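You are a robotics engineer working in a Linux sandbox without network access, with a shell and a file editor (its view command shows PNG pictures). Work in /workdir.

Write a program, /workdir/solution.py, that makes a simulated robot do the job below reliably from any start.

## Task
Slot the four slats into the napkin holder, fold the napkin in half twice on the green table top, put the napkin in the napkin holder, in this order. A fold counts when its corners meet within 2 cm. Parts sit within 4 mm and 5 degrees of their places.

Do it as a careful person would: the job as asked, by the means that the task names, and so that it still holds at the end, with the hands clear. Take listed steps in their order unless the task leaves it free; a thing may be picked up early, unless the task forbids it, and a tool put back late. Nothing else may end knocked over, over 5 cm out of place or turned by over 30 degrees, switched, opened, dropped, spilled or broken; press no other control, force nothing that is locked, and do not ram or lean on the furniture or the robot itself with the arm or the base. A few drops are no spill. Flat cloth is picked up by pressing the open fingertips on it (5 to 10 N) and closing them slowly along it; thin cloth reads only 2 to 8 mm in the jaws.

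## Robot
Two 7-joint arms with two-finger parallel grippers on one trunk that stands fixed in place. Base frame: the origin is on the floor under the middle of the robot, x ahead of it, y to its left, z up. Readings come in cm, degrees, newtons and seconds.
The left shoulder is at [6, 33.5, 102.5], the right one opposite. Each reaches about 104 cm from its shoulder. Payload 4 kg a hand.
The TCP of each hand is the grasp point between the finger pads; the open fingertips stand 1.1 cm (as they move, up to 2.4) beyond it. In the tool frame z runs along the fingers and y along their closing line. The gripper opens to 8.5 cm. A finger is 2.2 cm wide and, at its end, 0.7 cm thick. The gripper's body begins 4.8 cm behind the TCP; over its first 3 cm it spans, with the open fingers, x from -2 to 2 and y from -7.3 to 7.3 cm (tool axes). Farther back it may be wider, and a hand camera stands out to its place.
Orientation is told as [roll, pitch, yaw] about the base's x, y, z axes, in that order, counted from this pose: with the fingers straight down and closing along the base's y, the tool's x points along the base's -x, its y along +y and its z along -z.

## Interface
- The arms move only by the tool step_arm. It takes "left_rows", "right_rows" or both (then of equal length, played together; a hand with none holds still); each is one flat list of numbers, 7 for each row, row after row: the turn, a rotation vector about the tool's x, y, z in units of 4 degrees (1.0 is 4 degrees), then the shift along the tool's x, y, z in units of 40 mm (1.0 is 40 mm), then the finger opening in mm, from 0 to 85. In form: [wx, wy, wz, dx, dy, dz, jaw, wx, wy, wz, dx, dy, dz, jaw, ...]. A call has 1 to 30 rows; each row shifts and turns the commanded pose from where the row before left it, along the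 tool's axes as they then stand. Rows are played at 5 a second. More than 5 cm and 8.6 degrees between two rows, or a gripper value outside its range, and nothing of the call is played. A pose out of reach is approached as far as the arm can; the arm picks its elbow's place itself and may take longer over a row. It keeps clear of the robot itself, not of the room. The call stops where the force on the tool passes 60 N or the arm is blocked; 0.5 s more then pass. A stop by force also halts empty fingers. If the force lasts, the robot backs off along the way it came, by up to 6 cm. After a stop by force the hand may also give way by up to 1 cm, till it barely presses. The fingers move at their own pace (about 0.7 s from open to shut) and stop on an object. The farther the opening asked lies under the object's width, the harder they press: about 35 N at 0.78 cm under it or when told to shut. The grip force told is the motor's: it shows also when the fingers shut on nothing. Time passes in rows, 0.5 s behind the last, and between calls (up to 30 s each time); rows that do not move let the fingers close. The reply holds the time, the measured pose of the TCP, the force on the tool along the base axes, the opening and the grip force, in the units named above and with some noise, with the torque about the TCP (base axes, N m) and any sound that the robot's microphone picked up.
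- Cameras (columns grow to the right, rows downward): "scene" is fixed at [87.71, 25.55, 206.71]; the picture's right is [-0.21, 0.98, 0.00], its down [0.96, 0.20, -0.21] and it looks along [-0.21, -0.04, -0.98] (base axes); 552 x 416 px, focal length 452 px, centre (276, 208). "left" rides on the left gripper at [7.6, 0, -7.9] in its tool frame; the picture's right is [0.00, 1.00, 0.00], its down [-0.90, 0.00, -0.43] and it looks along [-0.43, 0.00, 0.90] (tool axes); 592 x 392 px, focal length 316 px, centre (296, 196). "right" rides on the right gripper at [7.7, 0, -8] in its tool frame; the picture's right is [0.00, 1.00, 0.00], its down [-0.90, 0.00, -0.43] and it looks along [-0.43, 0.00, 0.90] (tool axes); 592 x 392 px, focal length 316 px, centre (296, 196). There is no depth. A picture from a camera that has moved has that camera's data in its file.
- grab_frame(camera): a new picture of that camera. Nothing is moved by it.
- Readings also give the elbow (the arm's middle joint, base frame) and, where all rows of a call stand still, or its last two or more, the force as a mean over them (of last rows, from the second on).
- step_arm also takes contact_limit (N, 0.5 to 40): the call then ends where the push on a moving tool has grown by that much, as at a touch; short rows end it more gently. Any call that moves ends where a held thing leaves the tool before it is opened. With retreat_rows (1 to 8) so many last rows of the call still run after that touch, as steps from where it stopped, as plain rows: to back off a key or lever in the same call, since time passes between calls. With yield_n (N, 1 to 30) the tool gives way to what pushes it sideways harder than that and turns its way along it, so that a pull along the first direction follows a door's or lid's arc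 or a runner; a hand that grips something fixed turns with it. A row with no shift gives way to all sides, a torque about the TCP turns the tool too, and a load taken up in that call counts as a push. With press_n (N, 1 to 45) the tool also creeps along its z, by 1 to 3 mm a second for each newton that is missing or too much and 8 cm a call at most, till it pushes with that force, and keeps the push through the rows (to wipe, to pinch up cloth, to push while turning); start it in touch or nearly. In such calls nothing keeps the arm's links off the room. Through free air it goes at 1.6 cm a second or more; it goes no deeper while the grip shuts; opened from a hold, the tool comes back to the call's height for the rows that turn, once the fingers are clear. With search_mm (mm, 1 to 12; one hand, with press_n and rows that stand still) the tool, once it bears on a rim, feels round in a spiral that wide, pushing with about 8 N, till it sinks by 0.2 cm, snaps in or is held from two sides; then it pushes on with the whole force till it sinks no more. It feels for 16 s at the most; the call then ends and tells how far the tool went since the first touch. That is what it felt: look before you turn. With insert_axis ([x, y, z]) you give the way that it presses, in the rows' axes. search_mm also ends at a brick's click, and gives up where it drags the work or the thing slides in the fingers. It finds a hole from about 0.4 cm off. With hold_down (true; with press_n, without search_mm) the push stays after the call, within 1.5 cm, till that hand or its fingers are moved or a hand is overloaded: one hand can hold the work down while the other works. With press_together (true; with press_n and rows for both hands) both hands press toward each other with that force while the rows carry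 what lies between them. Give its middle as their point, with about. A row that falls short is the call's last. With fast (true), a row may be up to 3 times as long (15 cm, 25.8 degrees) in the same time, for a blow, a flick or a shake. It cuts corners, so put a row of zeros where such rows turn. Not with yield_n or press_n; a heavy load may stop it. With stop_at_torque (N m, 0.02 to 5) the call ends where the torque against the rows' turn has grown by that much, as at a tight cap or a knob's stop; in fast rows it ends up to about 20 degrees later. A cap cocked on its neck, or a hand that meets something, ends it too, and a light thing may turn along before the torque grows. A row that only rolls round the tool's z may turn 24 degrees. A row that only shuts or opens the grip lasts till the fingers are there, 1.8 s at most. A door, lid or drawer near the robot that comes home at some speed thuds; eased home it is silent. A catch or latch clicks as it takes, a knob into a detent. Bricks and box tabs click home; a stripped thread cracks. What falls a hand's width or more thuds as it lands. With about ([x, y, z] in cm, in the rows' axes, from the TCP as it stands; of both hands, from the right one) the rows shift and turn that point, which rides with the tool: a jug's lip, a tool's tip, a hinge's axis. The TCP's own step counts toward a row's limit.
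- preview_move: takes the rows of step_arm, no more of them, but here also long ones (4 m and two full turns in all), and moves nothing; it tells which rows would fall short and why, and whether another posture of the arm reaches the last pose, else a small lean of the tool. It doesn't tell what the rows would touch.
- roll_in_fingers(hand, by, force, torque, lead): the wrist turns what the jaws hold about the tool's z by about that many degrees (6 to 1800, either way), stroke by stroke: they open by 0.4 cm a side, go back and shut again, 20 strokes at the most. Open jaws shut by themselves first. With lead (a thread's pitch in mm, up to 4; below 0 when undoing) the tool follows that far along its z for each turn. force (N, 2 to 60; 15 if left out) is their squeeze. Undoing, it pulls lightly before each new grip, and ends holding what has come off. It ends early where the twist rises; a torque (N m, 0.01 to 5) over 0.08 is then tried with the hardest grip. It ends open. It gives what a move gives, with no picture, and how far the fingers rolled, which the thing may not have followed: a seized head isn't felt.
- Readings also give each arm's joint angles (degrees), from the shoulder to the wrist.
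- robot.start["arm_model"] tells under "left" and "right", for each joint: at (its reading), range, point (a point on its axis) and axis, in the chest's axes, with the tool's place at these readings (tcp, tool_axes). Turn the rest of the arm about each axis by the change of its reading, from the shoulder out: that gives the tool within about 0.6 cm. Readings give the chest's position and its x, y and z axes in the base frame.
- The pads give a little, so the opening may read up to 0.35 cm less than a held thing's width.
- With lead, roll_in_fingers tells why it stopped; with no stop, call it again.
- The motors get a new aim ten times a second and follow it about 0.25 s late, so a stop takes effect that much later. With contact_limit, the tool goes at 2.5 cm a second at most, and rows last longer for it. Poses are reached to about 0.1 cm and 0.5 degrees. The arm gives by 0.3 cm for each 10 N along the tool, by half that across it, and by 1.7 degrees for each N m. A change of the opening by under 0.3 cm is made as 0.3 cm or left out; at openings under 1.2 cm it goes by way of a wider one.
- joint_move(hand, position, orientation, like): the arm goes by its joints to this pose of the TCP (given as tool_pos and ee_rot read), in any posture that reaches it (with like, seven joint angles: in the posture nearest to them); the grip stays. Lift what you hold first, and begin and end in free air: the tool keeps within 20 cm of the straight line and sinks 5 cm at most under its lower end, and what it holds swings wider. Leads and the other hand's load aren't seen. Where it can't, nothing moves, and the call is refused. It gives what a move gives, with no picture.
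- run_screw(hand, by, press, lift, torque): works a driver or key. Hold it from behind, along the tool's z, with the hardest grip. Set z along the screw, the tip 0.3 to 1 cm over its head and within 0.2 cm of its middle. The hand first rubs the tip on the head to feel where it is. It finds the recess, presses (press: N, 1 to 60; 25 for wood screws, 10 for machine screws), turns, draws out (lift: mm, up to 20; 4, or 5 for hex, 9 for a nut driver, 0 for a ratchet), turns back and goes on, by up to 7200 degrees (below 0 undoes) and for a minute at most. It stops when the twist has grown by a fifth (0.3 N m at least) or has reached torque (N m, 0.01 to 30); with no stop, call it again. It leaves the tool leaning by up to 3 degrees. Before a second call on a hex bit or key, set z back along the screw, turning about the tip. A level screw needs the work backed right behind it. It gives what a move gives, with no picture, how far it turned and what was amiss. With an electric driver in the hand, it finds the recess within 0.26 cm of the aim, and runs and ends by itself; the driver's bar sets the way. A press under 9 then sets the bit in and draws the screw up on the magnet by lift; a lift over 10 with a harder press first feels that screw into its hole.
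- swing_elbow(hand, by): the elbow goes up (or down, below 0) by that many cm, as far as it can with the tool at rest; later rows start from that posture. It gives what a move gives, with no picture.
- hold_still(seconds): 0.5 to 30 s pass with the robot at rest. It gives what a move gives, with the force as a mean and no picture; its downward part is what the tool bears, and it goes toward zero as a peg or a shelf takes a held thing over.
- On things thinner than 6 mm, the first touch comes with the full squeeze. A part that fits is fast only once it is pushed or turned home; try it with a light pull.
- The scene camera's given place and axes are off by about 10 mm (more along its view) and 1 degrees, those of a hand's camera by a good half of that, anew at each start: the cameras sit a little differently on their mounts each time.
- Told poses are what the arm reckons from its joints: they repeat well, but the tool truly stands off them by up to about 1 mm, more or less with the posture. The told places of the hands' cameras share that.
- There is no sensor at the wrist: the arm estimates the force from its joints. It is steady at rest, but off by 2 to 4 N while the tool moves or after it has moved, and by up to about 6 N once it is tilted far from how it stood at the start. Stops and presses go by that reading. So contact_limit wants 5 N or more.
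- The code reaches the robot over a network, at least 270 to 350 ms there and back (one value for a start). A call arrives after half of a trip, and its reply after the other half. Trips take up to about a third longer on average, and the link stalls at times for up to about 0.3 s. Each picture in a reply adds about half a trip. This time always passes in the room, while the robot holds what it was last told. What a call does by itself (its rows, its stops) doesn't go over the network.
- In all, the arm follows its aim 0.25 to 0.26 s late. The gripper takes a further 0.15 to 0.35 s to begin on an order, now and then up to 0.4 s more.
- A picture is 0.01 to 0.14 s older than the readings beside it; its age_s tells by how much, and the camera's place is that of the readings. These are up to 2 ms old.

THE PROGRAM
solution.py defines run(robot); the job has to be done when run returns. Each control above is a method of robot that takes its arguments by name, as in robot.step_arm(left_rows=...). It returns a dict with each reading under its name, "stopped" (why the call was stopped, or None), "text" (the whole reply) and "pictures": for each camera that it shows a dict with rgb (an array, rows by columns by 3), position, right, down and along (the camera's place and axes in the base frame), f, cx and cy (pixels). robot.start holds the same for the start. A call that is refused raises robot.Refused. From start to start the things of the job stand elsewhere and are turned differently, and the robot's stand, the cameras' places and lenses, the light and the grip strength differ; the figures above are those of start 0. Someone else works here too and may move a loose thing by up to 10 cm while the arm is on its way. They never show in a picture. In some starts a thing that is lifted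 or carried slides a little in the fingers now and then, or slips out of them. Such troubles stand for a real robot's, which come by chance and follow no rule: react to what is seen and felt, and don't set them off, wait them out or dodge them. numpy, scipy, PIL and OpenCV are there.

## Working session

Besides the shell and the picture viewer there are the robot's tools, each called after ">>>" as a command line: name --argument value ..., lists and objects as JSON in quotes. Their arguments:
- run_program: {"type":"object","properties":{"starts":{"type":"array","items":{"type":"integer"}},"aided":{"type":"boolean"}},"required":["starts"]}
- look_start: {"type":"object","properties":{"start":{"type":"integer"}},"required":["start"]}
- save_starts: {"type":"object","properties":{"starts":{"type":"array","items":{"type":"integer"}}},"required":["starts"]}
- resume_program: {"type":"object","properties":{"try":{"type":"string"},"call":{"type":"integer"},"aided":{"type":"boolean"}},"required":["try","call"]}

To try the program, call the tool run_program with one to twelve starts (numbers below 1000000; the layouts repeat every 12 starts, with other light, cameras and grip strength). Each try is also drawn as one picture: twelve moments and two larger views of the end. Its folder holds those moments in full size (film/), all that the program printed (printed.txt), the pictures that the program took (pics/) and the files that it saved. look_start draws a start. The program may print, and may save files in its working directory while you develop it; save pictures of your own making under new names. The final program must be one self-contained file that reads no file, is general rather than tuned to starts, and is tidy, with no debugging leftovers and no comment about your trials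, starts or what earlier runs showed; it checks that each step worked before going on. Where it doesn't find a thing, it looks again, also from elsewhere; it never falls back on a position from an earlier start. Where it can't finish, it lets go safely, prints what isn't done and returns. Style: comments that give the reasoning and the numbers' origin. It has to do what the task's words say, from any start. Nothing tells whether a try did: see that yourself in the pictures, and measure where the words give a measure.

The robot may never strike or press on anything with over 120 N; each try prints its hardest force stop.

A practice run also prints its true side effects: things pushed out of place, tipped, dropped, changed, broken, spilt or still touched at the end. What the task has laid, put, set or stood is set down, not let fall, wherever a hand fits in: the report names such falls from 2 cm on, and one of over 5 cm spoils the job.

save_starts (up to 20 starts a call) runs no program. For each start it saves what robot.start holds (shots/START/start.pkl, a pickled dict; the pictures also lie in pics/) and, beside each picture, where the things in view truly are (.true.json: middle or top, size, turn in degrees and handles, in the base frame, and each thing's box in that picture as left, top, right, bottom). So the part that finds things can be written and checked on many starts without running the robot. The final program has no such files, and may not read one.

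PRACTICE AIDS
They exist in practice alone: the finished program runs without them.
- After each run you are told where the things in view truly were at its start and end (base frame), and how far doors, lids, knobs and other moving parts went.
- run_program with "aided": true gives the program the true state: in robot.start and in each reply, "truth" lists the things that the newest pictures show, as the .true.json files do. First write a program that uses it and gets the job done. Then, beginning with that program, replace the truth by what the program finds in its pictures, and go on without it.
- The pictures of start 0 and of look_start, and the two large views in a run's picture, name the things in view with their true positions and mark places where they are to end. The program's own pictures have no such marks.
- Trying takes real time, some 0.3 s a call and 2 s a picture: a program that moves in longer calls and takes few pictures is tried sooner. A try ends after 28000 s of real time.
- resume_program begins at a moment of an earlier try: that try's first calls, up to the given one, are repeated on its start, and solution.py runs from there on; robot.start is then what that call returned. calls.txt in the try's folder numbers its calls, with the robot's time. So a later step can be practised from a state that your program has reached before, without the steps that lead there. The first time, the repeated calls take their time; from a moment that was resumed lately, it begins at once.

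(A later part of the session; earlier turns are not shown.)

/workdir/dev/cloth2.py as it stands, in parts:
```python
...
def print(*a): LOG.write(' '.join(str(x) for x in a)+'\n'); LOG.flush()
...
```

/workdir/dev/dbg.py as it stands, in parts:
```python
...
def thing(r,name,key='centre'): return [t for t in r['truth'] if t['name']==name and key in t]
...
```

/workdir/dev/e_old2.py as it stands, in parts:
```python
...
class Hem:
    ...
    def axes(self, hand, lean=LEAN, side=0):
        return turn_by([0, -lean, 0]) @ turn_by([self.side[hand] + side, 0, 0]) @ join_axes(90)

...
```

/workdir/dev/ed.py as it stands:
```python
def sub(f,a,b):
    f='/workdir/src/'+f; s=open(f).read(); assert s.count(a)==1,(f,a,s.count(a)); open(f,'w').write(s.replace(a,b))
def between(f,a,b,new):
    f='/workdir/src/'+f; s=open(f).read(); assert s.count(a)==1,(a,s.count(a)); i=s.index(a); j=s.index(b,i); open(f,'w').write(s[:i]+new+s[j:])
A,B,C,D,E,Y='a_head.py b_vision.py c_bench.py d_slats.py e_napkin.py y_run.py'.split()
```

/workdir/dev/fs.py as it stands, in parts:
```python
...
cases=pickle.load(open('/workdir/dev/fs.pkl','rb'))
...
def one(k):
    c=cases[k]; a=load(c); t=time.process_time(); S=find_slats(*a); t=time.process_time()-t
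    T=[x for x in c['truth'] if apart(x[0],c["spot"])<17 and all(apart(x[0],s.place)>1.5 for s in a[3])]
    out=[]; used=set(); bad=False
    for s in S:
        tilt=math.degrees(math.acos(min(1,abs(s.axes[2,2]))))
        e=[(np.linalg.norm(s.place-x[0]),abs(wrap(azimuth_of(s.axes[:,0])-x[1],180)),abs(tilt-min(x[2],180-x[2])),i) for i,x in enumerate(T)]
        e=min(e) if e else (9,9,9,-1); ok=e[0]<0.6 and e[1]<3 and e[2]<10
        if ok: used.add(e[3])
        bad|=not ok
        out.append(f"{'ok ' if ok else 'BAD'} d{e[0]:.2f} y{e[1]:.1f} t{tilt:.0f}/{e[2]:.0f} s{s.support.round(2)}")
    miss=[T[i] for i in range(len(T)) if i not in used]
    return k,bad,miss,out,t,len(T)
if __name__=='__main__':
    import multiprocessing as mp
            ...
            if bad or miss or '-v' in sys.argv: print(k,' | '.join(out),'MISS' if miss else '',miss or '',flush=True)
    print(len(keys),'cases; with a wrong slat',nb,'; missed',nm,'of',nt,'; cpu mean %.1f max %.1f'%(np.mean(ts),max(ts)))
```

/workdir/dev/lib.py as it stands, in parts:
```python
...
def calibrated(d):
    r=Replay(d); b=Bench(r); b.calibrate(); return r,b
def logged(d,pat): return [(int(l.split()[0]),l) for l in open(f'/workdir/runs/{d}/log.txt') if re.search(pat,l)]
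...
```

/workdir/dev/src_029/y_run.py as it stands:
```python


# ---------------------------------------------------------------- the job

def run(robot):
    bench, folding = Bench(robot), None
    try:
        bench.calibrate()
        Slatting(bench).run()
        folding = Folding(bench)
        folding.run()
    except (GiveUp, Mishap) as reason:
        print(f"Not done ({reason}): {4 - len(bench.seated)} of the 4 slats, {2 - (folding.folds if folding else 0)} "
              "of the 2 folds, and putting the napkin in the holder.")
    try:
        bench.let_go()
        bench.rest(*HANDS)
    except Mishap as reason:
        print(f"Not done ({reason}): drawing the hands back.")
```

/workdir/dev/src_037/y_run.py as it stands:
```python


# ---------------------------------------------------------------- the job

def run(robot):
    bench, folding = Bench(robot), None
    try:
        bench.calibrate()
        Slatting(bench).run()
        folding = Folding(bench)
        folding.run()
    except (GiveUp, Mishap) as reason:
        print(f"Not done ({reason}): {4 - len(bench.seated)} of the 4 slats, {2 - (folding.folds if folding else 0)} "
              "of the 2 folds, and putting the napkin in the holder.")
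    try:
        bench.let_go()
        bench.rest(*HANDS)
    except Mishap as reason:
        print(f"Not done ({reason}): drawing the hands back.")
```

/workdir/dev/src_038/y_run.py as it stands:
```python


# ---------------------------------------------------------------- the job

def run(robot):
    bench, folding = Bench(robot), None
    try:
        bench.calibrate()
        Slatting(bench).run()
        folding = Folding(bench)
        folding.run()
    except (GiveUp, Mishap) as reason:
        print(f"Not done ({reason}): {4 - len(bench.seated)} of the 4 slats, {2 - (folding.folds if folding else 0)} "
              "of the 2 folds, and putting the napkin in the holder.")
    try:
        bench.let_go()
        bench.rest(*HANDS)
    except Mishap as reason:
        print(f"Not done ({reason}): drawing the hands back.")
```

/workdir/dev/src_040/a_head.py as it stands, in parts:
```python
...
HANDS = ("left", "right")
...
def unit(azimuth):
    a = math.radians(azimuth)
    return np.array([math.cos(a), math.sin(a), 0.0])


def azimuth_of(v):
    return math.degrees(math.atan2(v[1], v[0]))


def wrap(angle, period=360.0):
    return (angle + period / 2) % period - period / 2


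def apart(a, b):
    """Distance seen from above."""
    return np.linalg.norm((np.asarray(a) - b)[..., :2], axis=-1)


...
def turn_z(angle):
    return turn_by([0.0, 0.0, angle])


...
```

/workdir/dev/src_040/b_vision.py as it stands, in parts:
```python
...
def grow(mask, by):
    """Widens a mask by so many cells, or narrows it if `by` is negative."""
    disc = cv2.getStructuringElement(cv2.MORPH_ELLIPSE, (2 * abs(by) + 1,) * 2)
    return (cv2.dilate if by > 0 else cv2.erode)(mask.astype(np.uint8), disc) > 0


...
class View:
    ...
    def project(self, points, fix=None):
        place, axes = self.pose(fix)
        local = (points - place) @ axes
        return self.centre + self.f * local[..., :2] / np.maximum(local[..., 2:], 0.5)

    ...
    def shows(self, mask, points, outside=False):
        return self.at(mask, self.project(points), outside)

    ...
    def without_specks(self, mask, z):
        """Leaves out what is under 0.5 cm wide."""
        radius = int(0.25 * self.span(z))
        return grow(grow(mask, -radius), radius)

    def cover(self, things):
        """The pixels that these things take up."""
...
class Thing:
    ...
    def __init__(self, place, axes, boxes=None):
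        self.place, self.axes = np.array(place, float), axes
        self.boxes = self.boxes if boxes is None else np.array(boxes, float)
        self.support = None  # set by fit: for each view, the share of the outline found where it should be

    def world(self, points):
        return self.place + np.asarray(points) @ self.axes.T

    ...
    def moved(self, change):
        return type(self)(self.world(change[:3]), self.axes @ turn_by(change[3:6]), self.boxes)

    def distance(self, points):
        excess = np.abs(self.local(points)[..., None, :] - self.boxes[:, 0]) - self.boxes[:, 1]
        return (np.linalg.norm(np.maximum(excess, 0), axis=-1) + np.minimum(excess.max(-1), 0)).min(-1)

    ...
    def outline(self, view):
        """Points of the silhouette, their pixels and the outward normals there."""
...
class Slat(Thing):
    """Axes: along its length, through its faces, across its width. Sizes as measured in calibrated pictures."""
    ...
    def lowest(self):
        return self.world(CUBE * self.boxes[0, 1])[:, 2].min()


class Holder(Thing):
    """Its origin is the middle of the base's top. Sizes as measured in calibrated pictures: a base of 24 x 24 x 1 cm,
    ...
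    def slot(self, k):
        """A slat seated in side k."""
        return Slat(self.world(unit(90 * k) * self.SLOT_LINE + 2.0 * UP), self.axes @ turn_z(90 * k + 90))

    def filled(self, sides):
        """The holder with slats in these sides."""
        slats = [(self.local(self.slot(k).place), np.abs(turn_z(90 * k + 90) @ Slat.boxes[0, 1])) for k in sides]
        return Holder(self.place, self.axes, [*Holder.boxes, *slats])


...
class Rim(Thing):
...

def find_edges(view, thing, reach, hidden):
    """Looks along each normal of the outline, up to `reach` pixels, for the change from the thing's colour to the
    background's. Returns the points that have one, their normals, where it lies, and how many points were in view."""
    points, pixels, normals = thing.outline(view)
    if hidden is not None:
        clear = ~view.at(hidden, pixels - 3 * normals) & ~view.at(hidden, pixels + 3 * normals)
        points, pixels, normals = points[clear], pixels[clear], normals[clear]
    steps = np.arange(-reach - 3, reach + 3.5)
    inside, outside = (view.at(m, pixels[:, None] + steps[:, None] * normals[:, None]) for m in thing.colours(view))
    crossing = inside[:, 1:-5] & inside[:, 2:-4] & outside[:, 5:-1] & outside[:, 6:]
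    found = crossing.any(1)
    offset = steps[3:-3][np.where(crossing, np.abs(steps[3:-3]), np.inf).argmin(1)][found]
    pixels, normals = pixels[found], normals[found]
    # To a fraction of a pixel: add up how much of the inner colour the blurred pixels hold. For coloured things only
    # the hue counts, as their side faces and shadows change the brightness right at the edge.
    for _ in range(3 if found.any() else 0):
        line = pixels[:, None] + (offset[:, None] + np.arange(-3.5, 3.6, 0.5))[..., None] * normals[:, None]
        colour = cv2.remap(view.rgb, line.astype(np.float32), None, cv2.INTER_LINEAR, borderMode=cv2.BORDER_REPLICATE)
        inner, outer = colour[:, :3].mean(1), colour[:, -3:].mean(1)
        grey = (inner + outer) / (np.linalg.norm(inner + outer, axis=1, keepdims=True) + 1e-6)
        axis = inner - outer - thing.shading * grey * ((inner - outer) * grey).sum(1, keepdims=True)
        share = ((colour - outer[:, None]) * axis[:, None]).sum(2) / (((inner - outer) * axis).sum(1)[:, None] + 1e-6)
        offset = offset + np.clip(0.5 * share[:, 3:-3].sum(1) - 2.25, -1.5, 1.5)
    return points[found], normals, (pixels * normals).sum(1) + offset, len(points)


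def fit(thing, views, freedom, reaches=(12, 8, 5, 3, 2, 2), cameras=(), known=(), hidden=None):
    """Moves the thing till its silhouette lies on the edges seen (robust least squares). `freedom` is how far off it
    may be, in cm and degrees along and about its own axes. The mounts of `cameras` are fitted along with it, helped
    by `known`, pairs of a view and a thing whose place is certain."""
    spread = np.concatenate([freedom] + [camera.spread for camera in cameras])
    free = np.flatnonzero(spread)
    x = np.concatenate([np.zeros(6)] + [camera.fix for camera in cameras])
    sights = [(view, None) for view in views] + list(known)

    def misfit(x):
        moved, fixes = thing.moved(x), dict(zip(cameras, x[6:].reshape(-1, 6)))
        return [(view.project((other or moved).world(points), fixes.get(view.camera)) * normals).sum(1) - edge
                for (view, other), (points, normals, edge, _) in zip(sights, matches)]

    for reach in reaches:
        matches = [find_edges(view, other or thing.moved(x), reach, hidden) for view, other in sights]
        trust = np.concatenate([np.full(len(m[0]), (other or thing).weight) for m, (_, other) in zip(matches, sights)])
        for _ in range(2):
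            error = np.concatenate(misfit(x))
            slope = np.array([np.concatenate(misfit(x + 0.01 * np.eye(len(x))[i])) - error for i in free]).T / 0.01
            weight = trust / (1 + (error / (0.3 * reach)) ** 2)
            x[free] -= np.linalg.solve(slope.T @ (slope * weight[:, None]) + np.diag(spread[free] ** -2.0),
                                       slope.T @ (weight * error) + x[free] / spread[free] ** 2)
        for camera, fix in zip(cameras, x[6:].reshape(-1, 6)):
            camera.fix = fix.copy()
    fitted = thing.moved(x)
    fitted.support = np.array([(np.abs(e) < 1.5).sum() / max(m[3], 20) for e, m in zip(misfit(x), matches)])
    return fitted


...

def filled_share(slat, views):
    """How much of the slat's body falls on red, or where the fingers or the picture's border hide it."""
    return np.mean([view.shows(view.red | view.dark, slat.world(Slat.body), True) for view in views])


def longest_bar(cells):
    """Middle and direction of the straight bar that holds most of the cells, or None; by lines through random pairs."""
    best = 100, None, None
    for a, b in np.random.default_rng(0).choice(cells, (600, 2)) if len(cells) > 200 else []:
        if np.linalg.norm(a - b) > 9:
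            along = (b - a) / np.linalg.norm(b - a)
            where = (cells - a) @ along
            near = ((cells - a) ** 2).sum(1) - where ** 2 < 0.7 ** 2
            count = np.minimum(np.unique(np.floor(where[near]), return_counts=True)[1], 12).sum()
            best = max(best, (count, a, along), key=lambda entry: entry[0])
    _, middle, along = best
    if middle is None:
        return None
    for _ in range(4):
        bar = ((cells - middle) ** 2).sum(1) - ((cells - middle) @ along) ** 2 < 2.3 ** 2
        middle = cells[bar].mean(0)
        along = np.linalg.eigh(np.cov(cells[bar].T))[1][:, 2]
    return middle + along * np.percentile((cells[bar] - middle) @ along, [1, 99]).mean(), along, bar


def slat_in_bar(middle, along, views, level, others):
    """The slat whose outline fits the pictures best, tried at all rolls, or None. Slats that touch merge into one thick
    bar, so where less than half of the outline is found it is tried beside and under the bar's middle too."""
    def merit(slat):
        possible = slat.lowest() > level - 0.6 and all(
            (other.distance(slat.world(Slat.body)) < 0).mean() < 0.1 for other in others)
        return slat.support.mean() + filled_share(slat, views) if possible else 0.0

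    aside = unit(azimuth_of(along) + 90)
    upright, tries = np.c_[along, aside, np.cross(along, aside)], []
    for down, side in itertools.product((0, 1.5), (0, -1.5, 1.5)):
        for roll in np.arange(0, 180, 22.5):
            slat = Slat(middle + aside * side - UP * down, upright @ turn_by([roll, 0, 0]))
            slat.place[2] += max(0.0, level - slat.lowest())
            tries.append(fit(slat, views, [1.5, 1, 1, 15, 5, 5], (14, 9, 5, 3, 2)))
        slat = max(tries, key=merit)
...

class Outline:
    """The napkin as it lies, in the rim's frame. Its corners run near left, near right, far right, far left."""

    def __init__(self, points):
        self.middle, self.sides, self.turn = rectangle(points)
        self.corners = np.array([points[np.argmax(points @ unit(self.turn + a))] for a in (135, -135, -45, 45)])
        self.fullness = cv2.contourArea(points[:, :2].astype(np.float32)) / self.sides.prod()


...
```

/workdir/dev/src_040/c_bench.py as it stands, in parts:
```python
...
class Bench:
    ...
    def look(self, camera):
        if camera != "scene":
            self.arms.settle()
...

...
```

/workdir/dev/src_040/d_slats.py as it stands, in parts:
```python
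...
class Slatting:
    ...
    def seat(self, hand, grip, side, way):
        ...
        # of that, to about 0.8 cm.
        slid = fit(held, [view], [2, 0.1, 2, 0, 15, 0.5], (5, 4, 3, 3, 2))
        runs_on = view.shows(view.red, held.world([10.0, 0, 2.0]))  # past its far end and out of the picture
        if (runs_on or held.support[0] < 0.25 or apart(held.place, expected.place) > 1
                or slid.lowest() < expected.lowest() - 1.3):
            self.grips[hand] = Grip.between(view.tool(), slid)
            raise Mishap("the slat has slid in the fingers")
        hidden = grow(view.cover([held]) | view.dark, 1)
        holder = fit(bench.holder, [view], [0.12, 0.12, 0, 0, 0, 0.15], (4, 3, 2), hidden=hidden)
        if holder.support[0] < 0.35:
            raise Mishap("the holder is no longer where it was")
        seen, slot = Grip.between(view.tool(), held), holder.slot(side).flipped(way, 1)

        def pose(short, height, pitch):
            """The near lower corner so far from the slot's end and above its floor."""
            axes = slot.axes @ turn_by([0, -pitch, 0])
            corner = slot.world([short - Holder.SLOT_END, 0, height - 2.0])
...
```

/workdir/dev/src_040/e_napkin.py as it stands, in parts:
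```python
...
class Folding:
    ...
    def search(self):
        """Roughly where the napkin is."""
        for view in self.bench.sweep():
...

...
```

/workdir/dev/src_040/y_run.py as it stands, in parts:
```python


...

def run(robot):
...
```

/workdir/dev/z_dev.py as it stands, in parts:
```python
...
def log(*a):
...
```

```bash
cd /workdir; sed -n 140,383p src/e_napkin.py
```

```text
    def check_unmoved(self):
        """Bare table shows within the outline if the napkin was moved while the hands were on their way."""
        napkin, scene = self.napkin, self.bench.look("scene")
        inner = napkin.corners + 2.2 * np.array([unit(napkin.turn + a) for a in (-45, 45, 135, -135)])
        ring = np.linspace(inner, np.roll(inner, 1, axis=0), 25).reshape(-1, 3)
        if scene.shows(grow(scene.green, -1), self.rim.world(ring)).mean() > 0.08:
            raise Mishap("the napkin has been moved")

    def find_obstacles(self):
        taken = self.rim.local(self.bench.taken_places())
        return taken[taken[:, 0] < 45, 1]  # the napkin never lies further back once it is worked on

    def lane(self, room, wish):
        """The y with that much free table to either side, or as much as there is, nearest the wish (base frame)."""
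        return max(self.napkin.middle[1] + np.arange(-14, 14.1, 0.25),
                   key=lambda y: min(np.abs(self.obstacles - y).min(), room) - 0.01 * abs(self.rim.place[1] + y - wish))

    def find_corners(self, hover, expected, outward):
        """With the held edge hovering short of the corners on the table, each hand's camera sees its own one. Returns
        for each hand the key that would put its held corner over that one, which should be near the key `expected`."""
        errors = {}
        for up in (0, 2.5):
            if up:
                self.carry([hover + key(z=up)], step=1.3)
            for hand in HANDS:
                place = expected[:3] + [0, self.hem.across[hand], 0]
                corner = cloth_corner(self.bench.look(hand), self.rim, place, np.array([outward, SIDE[hand]]))
                if corner is not None:
                    errors[hand] = key(*corner - place)
            if len(errors) == 2:
                break
        if not errors:
            raise Mishap("the napkin's lower corners are not to be seen")
        return expected + [errors.get(hand, errors.get(OTHER[hand])) for hand in HANDS]

    # -- moving

    def tips(self, hand, point, axes, opening):
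        """The pose that has the fingertips at this point. Near the end of its reach the hand leans outward about
        them, which brings the wrist back."""
        tip, axes = self.rim.world(point), self.rim.axes @ axes
        tilt = np.cross(unit(azimuth_of(tip - self.arms.shoulder[hand])), UP)
        for extra in range(40):
            leaning = turn_by(tilt * extra) @ axes
            place = tip - leaning[:, 2] * tip_reach(opening)
            if self.arms.posture(hand, place, leaning)[0] < 72:
                break
        return place, leaning, opening

    def slide(self, hand, *keys):
        """Presses the open fingertips on the cloth and takes it along through the keys. The pads grip it better than
        the table does, and 8.5 cm apart they turn it too. 6 N is enough, and leaves no dent."""
        bench, arms = self.bench, self.arms

        def poses(states, up):
            return [self.tips(hand, state[:3] + UP * up, join_axes(state[4]), 8.5) for state in states]

        bench.rest(OTHER[hand])
        bench.go({hand: poses([keys[0] + key(z=z) for z in (8, 3)], 0)})
        bench.go({hand: poses(keys[:1], 0.5)}, 1.0)
        self.check_unmoved()
        arms.grip([hand], *[8.5] * 6, press_n=6)
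        depth = arms.pose(hand)[0][2] - poses(keys[:1], 0)[0][0][2]
        arms.move(hand, *poses([*path(keys, 0.8), keys[-1]], depth), press_n=6)
        bench.go({hand: poses([keys[-1] + key(z=z) for z in (1.5, 4, 9)], 0)})

    def pose(self, hand, state, still=0):
        """With `still`, the key tells the place of the far (1) or near (-1) fingertip instead of the middle of both."""
        point, axes = self.hem.fingertips(hand, state)
        return self.tips(hand, point - still * axes[:, 1] * state[5] / 2, axes, state[5])

    def carry(self, keys, still=0, step=4.0):
        """Takes both hands through the keys, each one key for both or a pair."""
        self.bench.go({hand: [self.pose(hand, np.broadcast_to(pair, (2, 6))[i], still) for pair in keys]
                       for i, hand in enumerate(HANDS)}, step)
        if not np.any(keys[-1][..., 5]) and not self.holds_hem():
            raise Mishap("the napkin is not in the fingers")

    def holds_hem(self):
        """Even one layer keeps the shut jaws 0.2 cm apart."""
        return all(self.arms.jaw[hand] == 0 and self.arms.width(hand) > 0.08 for hand in HANDS)

    def release(self, state, still, steps):
        """Opens to 1.6 cm, waits for the fingers, and draws them off in steps of (opening, ahead, up)."""
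        ahead, steps = unit(np.mean(state[..., 4])), [(1.6, 0, 0)] * 4 + steps
        self.carry([state + key(*ahead * x + UP * z, opening=opening) for opening, x, z in steps], still)
        self.hem = None

    # -- the steps

    def arrange(self, turn):
        """Turns the napkin about its middle, just far enough inside the rim for its corners to swing past. It ends
        where both arms reach it well: the strip, which the right hand has to follow furthest, more to the right."""
        napkin = self.napkin
        radius = np.hypot(*napkin.sides) / 2
        heading = napkin.turn + 90 * (turn < 45)
        start = key(*napkin.middle, turn=heading)
        # The cloth twists a little under the fingers and stays 2.5 % behind.
        turned = key(radius + 0.5, self.lane(radius + 1.5, 26), 0, turn=heading + 1.025 * turn)
        keys = [start, turned]
        if self.folds == 1:
            keys.append(turned + key(y=self.lane(napkin.sides.min() / 2 + 2, 20.5) - turned[1]))
        self.slide("left", *keys)
        self.open_end += turn
        return keys[-1][:3]

    def to_rim(self, lane, overhang):
        """Draws the napkin by its near edge, so that it is pulled and stays flat, till that edge overhangs the rim."""
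        for _ in range(3):
            left, right = self.napkin.corners[:2]
            edge, turn = (left + right) / 2, azimuth_of(left - right) - 90
            # More than 2 cm aside would wrinkle it.
            goal = np.array([-overhang, edge[1] + np.clip(lane - edge[1], -2, 2), 0])
            self.slide("left", key(*edge + unit(turn) * 5, turn=turn), key(*goal + [5, 0, 0]))
            napkin = self.survey(self.napkin.middle + goal - edge)
            napkin.corners[:2, 0] -= 0.3  # the overhang droops by 20 degrees and looks that much shorter than it is
            misses = napkin.corners[:2, 0] + overhang
            if abs(misses.mean()) < 0.65 and np.ptp(misses) < 1.3:
                return
        raise Mishap("the napkin does not come to the table's edge")

    def scoop(self, side_leans, insets):
        hem = self.hem = Hem(self.napkin, side_leans, insets)
        self.carry([hem.ready()], -1)
        self.check_unmoved()
        self.carry(hem.way_in()[:3], -1, 2.5)
        self.carry(hem.way_in()[3:] + [hem.bite] * 3, -1)
        return hem

    def fold(self):
        """The first fold. The open napkin is longer than the right arm reaches, so it is lifted till it hangs free,
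        which also smooths it, and is laid out from near the rim: half of it away from the robot, and the rest back."""
        lane = self.lane(20, 20)
        self.to_rim(lane, 1.9)
        hem = self.scoop((-15, 0), (1.7, 1.7))
        landing, half = 7.5, (hem.hanging + hem.flap) / 2  # the hands need 7.5 cm of table to draw back over
        # The cloth hangs 1 cm before the fingertips, and they go on by 2.5 cm till it lands.
        hung = key(landing - 3.5, lane, hem.hanging + 2, hem.LEAN)
        # It is laid 1.5 cm past its middle, so that the way back rolls the crease into place instead of dragging it.
        laid = key(landing + half + 1.8, lane, hem.hanging - half - 1.5, hem.LEAN)
        hover = key(landing + hem.flap + 4, lane, 4.5, hem.LEAN)
        self.carry(path([hem.bite, key(3, hem.y, 18, hem.LEAN), hung], 2.0))
        self.arms.settle(1.0)  # till it has stopped swinging
        self.carry(path([hung, laid], 1.3))
        self.carry(arc(laid, hover, key(-0.7, 0, 0.7), 10))
        # The pads hold the flap slanting and the cloth stretched: laid flat and let go, its corners come 0.6 cm nearer,
        # 0.2 cm to the left and 0.2 cm further out.
        corners = self.find_corners(hover, key(landing, lane), -1)
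        goal = corners + hem.flaps + key(0.6, -0.2, 0.8, hem.LEAN) + 0.2 * INWARD
        self.carry(path([hover, goal + key(z=1.2), goal], 0.9))
        # The lower finger stays put while the upper one opens, and is then drawn out from under the flap.
        self.release(goal, -1, [(2.6, -1, 0), (3.6, -2, 0.1), (4.6, -3, 0.2), (5, -4, 0.3), (5, -6, 1.3), (5, -5, 9)])
        return np.array([landing + half / 2, lane, 0])

    def fold_over(self):
        """The second fold. The strip's two layers would part if it hung free, so its far half stays on the table. The
        near end is lifted till it has drawn the far end within reach, and is then turned over onto it."""
        self.to_rim(self.lane(self.napkin.sides[1] / 2 + 2, 20.5), 2.2)
        hem = self.scoop((-25, 10), (1.7, 1.7))
        far = 16.5  # half the strip's length: the crease comes to lie at the rim
        # Up at the rim, then on a quarter circle round the crease. The fingers come upright, as the cloth then runs
        # straight out of them.
        rising = [hem.bite, key(-1, hem.y, 3, hem.LEAN), key(-1.5, hem.y, hem.hanging - far + 4.5, 20)]
        over = [key(far - back, hem.y, up, lean)
                for back, up, lean in ((17, 14, 12), (14.5, 13, 6), (12, 11.7, 3), (9, 9.7, 0), (6.3, 7, 0))]
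        self.carry(path(rising + over, 1.2))
        # The fingertips stop short by the flap, which falls forward when they open, and 0.9 cm up, on four layers.
        goal = self.find_corners(over[-1], key(far, hem.y), 1) - hem.flaps + key(-0.2, 0.4, 0.9)
        self.carry(path([over[-1], goal + key(-1.1, 0, 2.7), goal], 0.8))
        self.open_end = 0.0
        # The near finger stays put behind the flap, so that no layer can fall back, while the far one makes way.
        self.release(goal, -1, [(2.6, 0, 0), (3.6, 0, 0.1), (4.4, 0, 0.2), (4.4, 0, 0.2), (4.4, 0.5, 0.6), (4.4, 1, 1.1),
                                (4.4, 1, 2.2), (4.4, -2, 7.2)])
        return np.array([far / 2, hem.y, 0])

    def put_away(self):
        """The packet is taken by its open end, where the pads hold all four layers, so that nothing can swing open.
        Its crease is set down near the holder's far side, and it is laid down towards the robot."""
        bench = self.bench
        Slatting(bench).run()  # measures the holder afresh, and sees that all slats are still seated
        self.to_rim(self.napkin.middle[1], 2.6)
        # The left pad keeps 3 cm from the first fold's crease, which is stiff enough to prop the jaws open.
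        hem = self.scoop((-20, 7), (3.0, 1.7))
        middle, half = self.rim.local(bench.holder.place), (hem.hanging + hem.flap) / 2

        def way_down(turn):
            """The packet passes 2.5 cm over the slats, and at 10 degrees of lean the hands fit between them. They draw
            back about 1.5 cm further than the cloth is long: slack would gather in the lowest layer and push it out."""
            return [key(*middle + unit(turn) * x + UP * z, 10, turn) for x, z in (
                (half, hem.hanging + 6.5), (half + 0.6, hem.hanging + 0.5), (hem.flap - half - 0.2, 1.4))]

        def ease(turn):
            """How well the arms reach that way, and how upright the fingers stay."""
            poses = [(hand, *self.pose(hand, state)) for hand in HANDS for state in way_down(turn)]
            return min(min(self.arms.margin(*pose), 0.5) - pose[2][2, 2] for pose in poses)

        # The far side is one of the two that lie ahead.
        side = (azimuth_of(bench.holder.axes[:, 0]) - azimuth_of(self.rim.axes[:, 0])) % 90
        turn = max((turn for turn in (side, side - 90) if abs(turn) < 58), key=ease)
        lifted, (over, landed, down) = key(6, hem.y, hem.hanging + 7.5, hem.LEAN), way_down(turn)
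        self.carry(path([hem.bite, lifted, over], 1.8))
        self.arms.settle(1.0)
        views = [bench.look(hand) for hand in HANDS]
        if max(fit(bench.holder, [view], [0.3, 0.3, 0, 0, 0, 1], (4, 3, 2), hidden=grow(view.cloth | view.dark, 2))
               .support[0] for view in views) < 0.35:
            raise Mishap("the holder is no longer where it was")
        self.carry(path([over, landed], 1.2) + arc(landed, down, key(*(UP - unit(turn)) * 0.8), 18))
        self.release(down, 0, [(2.6, 0.4, 0.3), (3.6, 0.3, 0.7), (3.6, 0.3, 1), (3.6, 0.2, 1.4), (4.2, 0.1, 2.2),
                               (5, -0.1, 3.3), (6, -0.3, 4.5), (6, -1, 8.5), (6, -2, 14)])
        return middle

    def lies_inside(self):
        """Whether the packet lies between the slats. If it rides on one, it is slid towards the middle."""
        bench = self.bench
        points = cloth_points(bench.inspect_holder(), self.rim, 1.5)
        if points is None:
            raise Mishap("the napkin is not in the holder")
        self.napkin = Outline(points)
        if self.napkin.sides.max() > 0.75 * self.side:
            raise GiveUp("the napkin has come unfolded")
        if np.abs(bench.holder.local(self.rim.world(points))[:, :2]).max() < Holder.SLOT_LINE:
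            return True
        middles = self.napkin.middle, self.rim.local(bench.holder.place)
        self.slide(bench.nearer_hand(bench.holder.place), *(key(x, y, 1.5) for x, y, _ in middles))
        return False

    def let_go(self):
        """After a mishap. Cloth that both hands still hold is lifted till it hangs free and laid out flat again, with
        the held edge back at the rim; there the hands go out the way they came in."""
        bench, hem = self.bench, self.hem
        try:
            if hem and self.holds_hem():
                hung = key(hem.hanging, hem.y, hem.hanging + 2, hem.LEAN)
                bench.rise(HANDS, 8)
                self.carry([hung], step=1.8)
                self.arms.settle(1.0)
                self.carry(path([hung, hem.bite], 1.3))
            if hem and all(self.rim.local(self.arms.pose(hand)[0])[0] < 1.5 for hand in HANDS):
                shut = not any(self.arms.jaw.values())
                self.carry((hem.way_in()[::-1] if shut else []) + [hem.ready()], -1, 2.5)
        except Mishap:
            pass
        self.hem = None
        bench.let_go()
```

```bash
cd /workdir; export OMP_NUM_THREADS=1 OPENBLAS_NUM_THREADS=1; python3 - <<'E'
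exec(open('dev/ed.py').read())
sub(B,'''def find_edges(view, thing, reach, hidden):''','''def find_edges(view, thing, reach, hidden=None):''')
sub(B,'''cameras=(), known=(), hidden=None):''','''cameras=(), known=(), hidden=None):''')
sub(B,'''    by `known`, pairs of a view and a thing whose place is certain."""''','''    by `known`, pairs of a view and a thing whose place is certain. `hidden` gives for each view pixels to leave out."""''')
sub(B,'''        matches = [find_edges(view, other or thing.moved(x), reach, hidden) for view, other in sights]''',
'''        matches = [find_edges(view, other or thing.moved(x), reach, hidden and hidden[view]) for view, other in sights]''')
sub(B,'''    fitted.support = np.array([(np.abs(e) < 1.5).sum() / max(m[3], 20) for e, m in zip(misfit(x), matches)])
''','''    fitted.found = np.array([(np.abs(error) < 1.5).sum() for error in misfit(x)])
    fitted.support = fitted.found / np.maximum([m[3] for m in matches], 20)
''')
sub(B,'''        self.support = None  # set by fit: for each view, the share of the outline found where it should be
''','''        # Set by fit, for each view: how many points of the outline were found, and their share of those in view.
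        self.found = self.support = None
''')
sub(D,'''(4, 3, 2), hidden=hidden)''','''(4, 3, 2), hidden={view: hidden})''')
sub(E,'''        views = [bench.look(hand) for hand in HANDS]
        if max(fit(bench.holder, [view], [0.3, 0.3, 0, 0, 0, 1], (4, 3, 2), hidden=grow(view.cloth | view.dark, 2))
               .support[0] for view in views) < 0.35:''','''        hidden = {view: grow(view.cloth | view.dark, 2) for view in map(bench.look, HANDS)}
        if max(fit(bench.holder, [view], [0.3, 0.3, 0, 0, 0, 1], (4, 3, 2), hidden=hidden).support[0]
               for view in hidden) < 0.35:''')
between(B,'def filled_share(','class Outline','''def filled_share(slat, views):
    """How much of the slat's body falls on red, or where the fingers or the picture's border hide it. A wrinkle of the
    napkin may hide it too, but is less likely to, and counts for less."""
    return np.mean([view.shows(np.where(view.red | view.dark, 1, 0.6 * view.cloth), slat.world(Slat.body), 1)
                    for view in views])


def longest_bar(cells):
    """Middle and direction of the straight bar that holds most of the cells, or None; by lines through random pairs."""
    best = 100, None, None
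    for a, b in np.random.default_rng(0).choice(cells, (600, 2)) if len(cells) > 200 else []:
        if np.linalg.norm(a - b) > 9:
            along = (b - a) / np.linalg.norm(b - a)
            where = (cells - a) @ along
            near = ((cells - a) ** 2).sum(1) - where ** 2 < 0.7 ** 2
            count = np.minimum(np.unique(np.floor(where[near]), return_counts=True)[1], 12).sum()
            best = max(best, (count, a, along), key=lambda entry: entry[0])
    _, middle, along = best
    if middle is None:
        return None
    for _ in range(4):
        bar = ((cells - middle) ** 2).sum(1) - ((cells - middle) @ along) ** 2 < 2.3 ** 2
        middle = cells[bar].mean(0)
        along = np.linalg.eigh(np.cov(cells[bar].T))[1][:, 2]
    return middle + along * np.percentile((cells[bar] - middle) @ along, [1, 99]).mean(), along, bar


JUMPS = np.array([np.eye(6)[i] * by * sign for sign in (1, -1)
                  for i, by in ((0, 2), (0, 4), (0, 6), (1, 1.2), (2, 1.2), (3, 25), (3, 50), (4, 7))])


def best_slat(starts, views, level, others):
    """The slat whose outline fits the pictures best, or None. Slats that touch merge into one patch of red, in which a
    fit can get stuck, so it is tried again after jumps along and about the slat for as long as that does better."""
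    hidden = {view: view.cover(others) for view in views}

    def fitted(start):
        start.place[2] += max(0.0, level - start.lowest())
        return fit(start, views, [1.5, 1, 1, 15, 5, 5], (14, 9, 5, 3, 2), hidden=hidden)

    def merit(slat):
        """Up to 1 each for the outline, which has about 115 points, and for the body."""
        possible = slat.lowest() > level - 0.6 and all(
            (other.distance(slat.world(Slat.body)) < 0).mean() < 0.1 for other in others)
        return slat.found.mean() / 115 + filled_share(slat, views) if possible else 0.0

    slat = max(map(fitted, starts), key=merit)
    while slat.support.mean() < 0.85:
        better = max((fitted(slat.moved(jump)) for jump in JUMPS), key=merit)
        if merit(better) < merit(slat) + 0.02:
            break
        slat = better
    # The roll is what the pictures tell least well, and a slat seldom rests a few degrees off its edge or face.
    roll = wrap(math.degrees(math.atan2(*slat.axes[2, 1:])), 90)
    square = fit(slat.moved([0, 0, 0, -roll, 0, 0]), views, [1, 1, 1, 0, 2, 2], (5, 3, 2), hidden=hidden)
    if abs(roll) < 16 and merit(square) > merit(slat) - 0.2:
        slat = square
    return slat if merit(slat) > 1.1 and slat.support.mean() > 0.3 and filled_share(slat, views) > 0.75 else None


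def find_slats(views, spot, level, seated):
    """The loose slats round a spot, however they lie. Space is carved down to what is red in all views, and slats are
    the straight bars in it."""
    cells = spot * [1, 1, 0] + np.mgrid[-17:17:0.4, -17:17:0.4, level + 0.4:level + 10:0.4].reshape(3, -1).T
    for view in views:
        cells = cells[view.shows(view.red | view.dark, cells, True)]
    cells = cells[np.sum([view.shows(view.red, cells) for view in views], axis=0) >= len(views) - 1]
    for slat in seated:
        cells = cells[slat.distance(cells) > 0.8]
    slats = []
    for _ in range(7):
        bar = longest_bar(cells)
        if not bar:
            break
        middle, along, members = bar
        aside = unit(azimuth_of(along) + 90)
        upright = Slat(middle, np.c_[along, aside, np.cross(along, aside)])
        starts = [upright.moved([0, 0, 0, roll, 0, 0]) for roll in np.arange(0, 180, 22.5)]
        slat = best_slat(starts, views, level, slats + seated)
        slats += [slat] if slat else []
        cells = cells[slat.distance(cells) > 1.0 if slat else ~members]
    # A slat is fitted better once it is known which of the edges round it are its neighbours'. And the images of
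    # different slats can add up to a ghost above or between them, which is then left with no outline of its own.
    for _ in range(2 * len(slats) * (len(slats) > 1)):
        slat = slats.pop(0)
        slat = best_slat([slat], views, level, slats + seated)
        slats += [slat] if slat else []
    return slats


''')
E
cat > dev/fh.py <<'E'
"""hard cases only: fh.py [-e] (adds easy sample)"""
exec(open('/workdir/dev/fs.py').read().split("if __name__")[0])
import multiprocessing as mp
hard=[eval(l[:l.index(')')+1]) for l in open('/tmp/fs_old.txt') if l.startswith('(')]
seen={}; keys=[]
for k in hard:
    t=(k[0],str(cases[k]['truth'])); seen[t]=seen.get(t,0)+1
    if seen[t]<=2: keys.append(k)
if '-e' in sys.argv: keys=[k for k in cases if k not in hard][::5]
if '-a' in sys.argv: keys=[k for k in cases if k not in hard]
nb=nm=nt=0; ts=[]
with mp.Pool(2) as P:
    for k,bad,miss,out,t,n in P.imap(one,keys):
        nb+=bad; nm+=len(miss); nt+=n; ts.append(t)
        if bad or miss or '-v' in sys.argv: print(k[0].replace('_start','/'),k[1],' | '.join(o for o in out if 'BAD' in o or '-v' in sys.argv),f'({len(out)} found)','MISS' if miss else '',str(miss or '').replace(' ',''),flush=True)
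print(len(keys),'cases; with a wrong slat',nb,'; missed',nm,'of',nt,'; cpu mean %.1f max %.1f'%(np.mean(ts),max(ts)))
E
sed -i 's/ok=e\[0\]<0.6 and e\[1\]<3 and e\[2\]<10/ok=e[0]<0.6 and e[1]<3 and e[2]<12/' dev/fs.py; time python3 dev/fh.py | cut -c1-230
```

```text
020/24 70  (1 found) MISS [([68.3,50.7,76.6],-126.0,0)]
029/24 71 BAD d0.35 y0.4 t70/18 s[0.52 0.5  0.59] (1 found) MISS [([63.5,17.2,74.6],163.0,88)]
029/24 110 BAD d0.54 y0.4 t62/26 s[0.51 0.5  0.59] (1 found) MISS [([63.5,17.2,74.6],163.0,88)]
029/24 149 BAD d0.33 y0.4 t70/18 s[0.52 0.49 0.59] (1 found) MISS [([63.5,17.2,74.6],163.0,88)]
040/48 72 BAD d0.75 y0.6 t7/2 s[0.4  0.5  0.83] (4 found) MISS [([65.8,52.6,76.6],-126.0,9)]
040/51 93 BAD d0.46 y0.2 t14/14 s[0.87 0.94 0.98] (4 found) MISS [([72.8,55.8,76.6],-123.0,0)]
040/54 162 BAD d1.18 y0.1 t49/40 s[0.48 0.48 0.42] | BAD d16.71 y87.4 t90/1 s[0.17 0.49 0.51] (2 found) MISS [([67.1,16.3,74.5],2.0,91)]
040/54 223 BAD d1.15 y0.1 t49/40 s[0.47 0.51 0.43] | BAD d16.70 y88.0 t90/1 s[0.17 0.49 0.53] (2 found) MISS [([67.1,16.3,74.5],2.0,91)]
040/54 276 BAD d1.04 y0.1 t52/37 s[0.48 0.48 0.43] (1 found) MISS [([67.1,16.3,74.5],2.0,91)]
040/54 288 BAD d1.29 y0.2 t42/47 s[0.44 0.54 0.43] (1 found) MISS [([67.1,16.3,74.5],2.0,91)]
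039/38 95 BAD d0.43 y0.5 t14/14 s[0.88 0.97 0.95] (4 found) MISS [([72.3,52.7,76.6],-122.0,0)]
48 cases; with a wrong slat 10 ; missed 11 of 115 ; cpu mean 4.5 max 9.8
real	1m54.001s
user	3m41.679s
sys	0m0.451s
```

```bash
cd /workdir; export OMP_NUM_THREADS=1 OPENBLAS_NUM_THREADS=1; python3 - <<'E'
exec(open('dev/ed.py').read())
between(B,'''    # The roll is what the pictures tell least well''','''    return slat if merit(slat) > 1.1''','''    # The roll is what the pictures tell least well. A slat seldom rests a few degrees off its edge or its face, and
    # never far off them with nothing to lean on.
    roll = wrap(math.degrees(math.atan2(*slat.axes[2, 1:])), 90)
    propped = all((grow(view.cover([slat]), 4) & (view.without_specks(view.wood, level) | hidden[view])).any()
                  for view in views)
    if abs(roll) < 16 or not propped:
        jumps = [(-roll, 0)] if abs(roll) < 16 else itertools.product((-roll, 90 - roll), (0, 0.8, -0.8))
        slat = max((fitted(slat.moved([0, 0, aside, turn, 0, 0]), 0) for turn, aside in jumps), key=merit)
''')
sub(B,'''    def fitted(start):
        start.place[2] += max(0.0, level - start.lowest())
        return fit(start, views, [1.5, 1, 1, 15, 5, 5], (14, 9, 5, 3, 2), hidden=hidden)''','''    def fitted(start, free=1):
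        start.place[2] += max(0.0, level - start.lowest())
        return fit(start, views, [1.5, 1, 1, 15 * free, 2 + 3 * free, 5], (14, 9, 5, 3, 2)[1 - free:], hidden=hidden)''')
sub(B,'''        slats += [slat] if slat else []
    return slats''','''        slats += [slat] if slat else []
    return [slat for slat in slats if apart(slat.place, spot) < 13]  # the others are cut off by the pictures' borders''')
E
time python3 dev/fh.py | cut -c1-230
```

```text
020/24 70  (1 found) MISS [([68.3,50.7,76.6],-126.0,0)]
040/48 92  (3 found) MISS [([65.8,52.6,76.6],-126.0,9)]
48 cases; with a wrong slat 0 ; missed 2 of 115 ; cpu mean 4.2 max 9.6
real	1m45.479s
user	3m24.675s
sys	0m0.326s
```

```bash
cd /workdir; export OMP_NUM_THREADS=1 OPENBLAS_NUM_THREADS=1; cp -r src /tmp/src_v; (python3 dev/fh.py -a > /tmp/fs_easy.txt 2>&1 &) ; sleep 3; python3 - <<'E'
import glob,re,numpy as np
v=[]
for f in glob.glob('/workdir/runs/03[6-9]*/log.txt')+glob.glob('/workdir/runs/040*/log.txt'):
    L=open(f).read().split('\n')
    for i,l in enumerate(L):
        if i>3 and 'fit H' in l and 'fit S' in L[i-1] and 'fit S' in L[i-2] and 'pic ' in L[i-3]:
            v.append((float(re.search(r's\[([\d.]+)',l)[1]),f.split('/')[-2],l.split()[0],l[l.index('d ['):]))
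v.sort(); print(len(v)); 
seen=set()
for x in v:
    if x[1] not in seen and x[0]<0.6: print(x); seen.add(x[1])
print(np.percentile([x[0] for x in v if 'start57' not in x[1]],[1,5,25,50]))
E
```

```text
153
(0.13, '040_start57', '910', 'd [0.03, 0.02, 0.0]')
(0.38, '039_start45', '212', 'd [0.01, 0.06, 0.0]')
(0.42, '039_start41', '428', 'd [-0.04, -0.02, 0.0]')
(0.44, '038_start26', '174', 'd [-0.01, -0.09, 0.0]')
(0.46, '039_start38', '242', 'd [0.03, -0.1, 0.0]')
(0.51, '039_start39', '142', 'd [0.0, -0.06, 0.0]')
(0.58, '038_start27', '173', 'd [0.02, -0.07, 0.0]')
[0.4256 0.51   0.86   0.92  ]
```

```bash
cd /workdir; export OMP_NUM_THREADS=1 OPENBLAS_NUM_THREADS=1; cat > /tmp/h57.py <<'E'
exec(open('/workdir/dev/lib.py').read())
ims=[]
for d,i in (('040_start57',328),('040_start57',910),('039_start45',212),('038_start26',174)):
    r,b=calibrated(d); v=r.view(i,b.cameras)
    ls=[l for j,l in logged(d,'fit [HS]') if j<=i]
    Hs=[l for l in ls if 'fit H' in l]; m=re.search(r'H(\[.*?\]) y(-?[\d.]+)',Hs[-2]); H=Holder(json.loads(m[1]),turn_z(float(m[2])))
    m=re.search(r'S(\[.*?\]) y(-?[\d.]+)',ls[-3]); S=Slat(json.loads(m[1]),turn_z(float(m[2])))
    T=[t['centre'] for t in r.R[i][2]['truth'] if t['name']=='side slat' and t['centre'][2]<78]
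    seated=[k for k in range(4) if any(apart(H.slot(k).place,t)<1 for t in T)]
    H=H.filled(seated); hid=grow(v.cover([S])|v.dark,1)
    im=v.rgb.astype(np.uint8).copy()
    pts,n,e,c=find_edges(v,H,4,hid); px=v.project(H.world(pts)); err=(px*n).sum(1)-e
    p0,pix,nn=H.outline(v)
    for q in pix: cv2.circle(im,tuple(np.rint(q).astype(int)),1,(0,0,255),-1)
    for q,x in zip(px,err): cv2.circle(im,tuple(np.rint(q).astype(int)),1,(255,255,0) if abs(x)<1.5 else (255,0,255),-1)
    print(d,i,seated,len(pts),c,err.round(1)); ims.append(im)
cv2.imwrite('/workdir/z.png',np.vstack([np.hstack(ims[:2]),np.hstack(ims[2:])])[...,::-1])
E
python3 /tmp/h57.py
```

```text
040_start57 328 [1, 2, 3] 77 77 [ 1.5  1.5  1.5  1.6  0.6  0.2  0.2  0.8  0.9  0.8  0.7  0.7  1.4  1.4  1.4  1.4  2.4  1.8  1.9  1.9  2.   2.  -1.7 -1.7 -0.7 -0.   1.9  1.9  2.   1.9  1.9  1.9  1.9  1.7  1.7  3.   3.8  3.9  3.9
  3.9  3.8  3.9  3.9  3.9  3.9  3.8  3.7  3.8  3.9  3.9  3.9  3.9  3.9  3.9  3.9  3.8  3.9  3.8  3.8  3.8  3.9  4.   4.   3.9  3.9  4.   4.2  4.2  4.1  4.2  4.1  4.1  4.3  4.3  4.3  4.3 -2.4]
040_start57 910 [1, 2, 3] 61 79 [ 2.6  2.7  2.8  2.9  1.8  0.3  0.4  0.7  2.   1.3  1.2  0.9  0.9  2.8  2.7  2.6  2.6  3.3  2.8  3.   3.1  3.3  3.4 -2.1 -0.8 -0.6  2.   2.1  2.1  2.   2.1  2.   2.   2.   2.   4.   4.8  4.7  4.7
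  4.7  5.   5.2  5.2  5.2  5.1  5.2  5.1  5.1  5.1  5.1  5.2  5.2  5.2  5.2  5.2  5.2  5.2  5.2  5.2  5.2 -1.3]
039_start45 212 [1, 2, 3] 59 62 [ 0.4 -0.1 -0.1  0.1  2.   2.   2.1 -1.8  0.1  0.   0.   0.  -1.  -0.9  1.9  1.7  4.6  2.3 -0.1  1.9  1.9  1.9  2.1  2.   2.   2.   2.2  2.2  2.2  2.2  2.2  2.4  2.3  2.3  2.4  2.3  2.5  2.6  2.6
  2.7  2.7  2.9  2.9  2.9  2.9  2.9  3.1  3.1  3.1  3.1  3.1  3.3  3.2  3.3  3.3  3.4  3.5  3.5  3.7]
038_start26 174 [1, 2, 3] 56 56 [ 0.3  0.4  0.2  0.2  0.2  0.4  2.1  2.1  0.3  0.3  0.2  0.4 -1.4 -1.4 -1.3  2.6  2.7  2.8  2.8  2.8  2.7  2.7  2.7  2.7  2.6  2.7  2.7  2.8  2.7  2.6  2.7  2.8  2.9  2.7  2.7  2.7  2.7  2.6  2.7
  2.6  2.7  2.8  2.6  2.7  2.7  2.8  2.7  2.7  2.8  2.8  2.8  2.7  2.8  2.8  2.9 -5.8]
```

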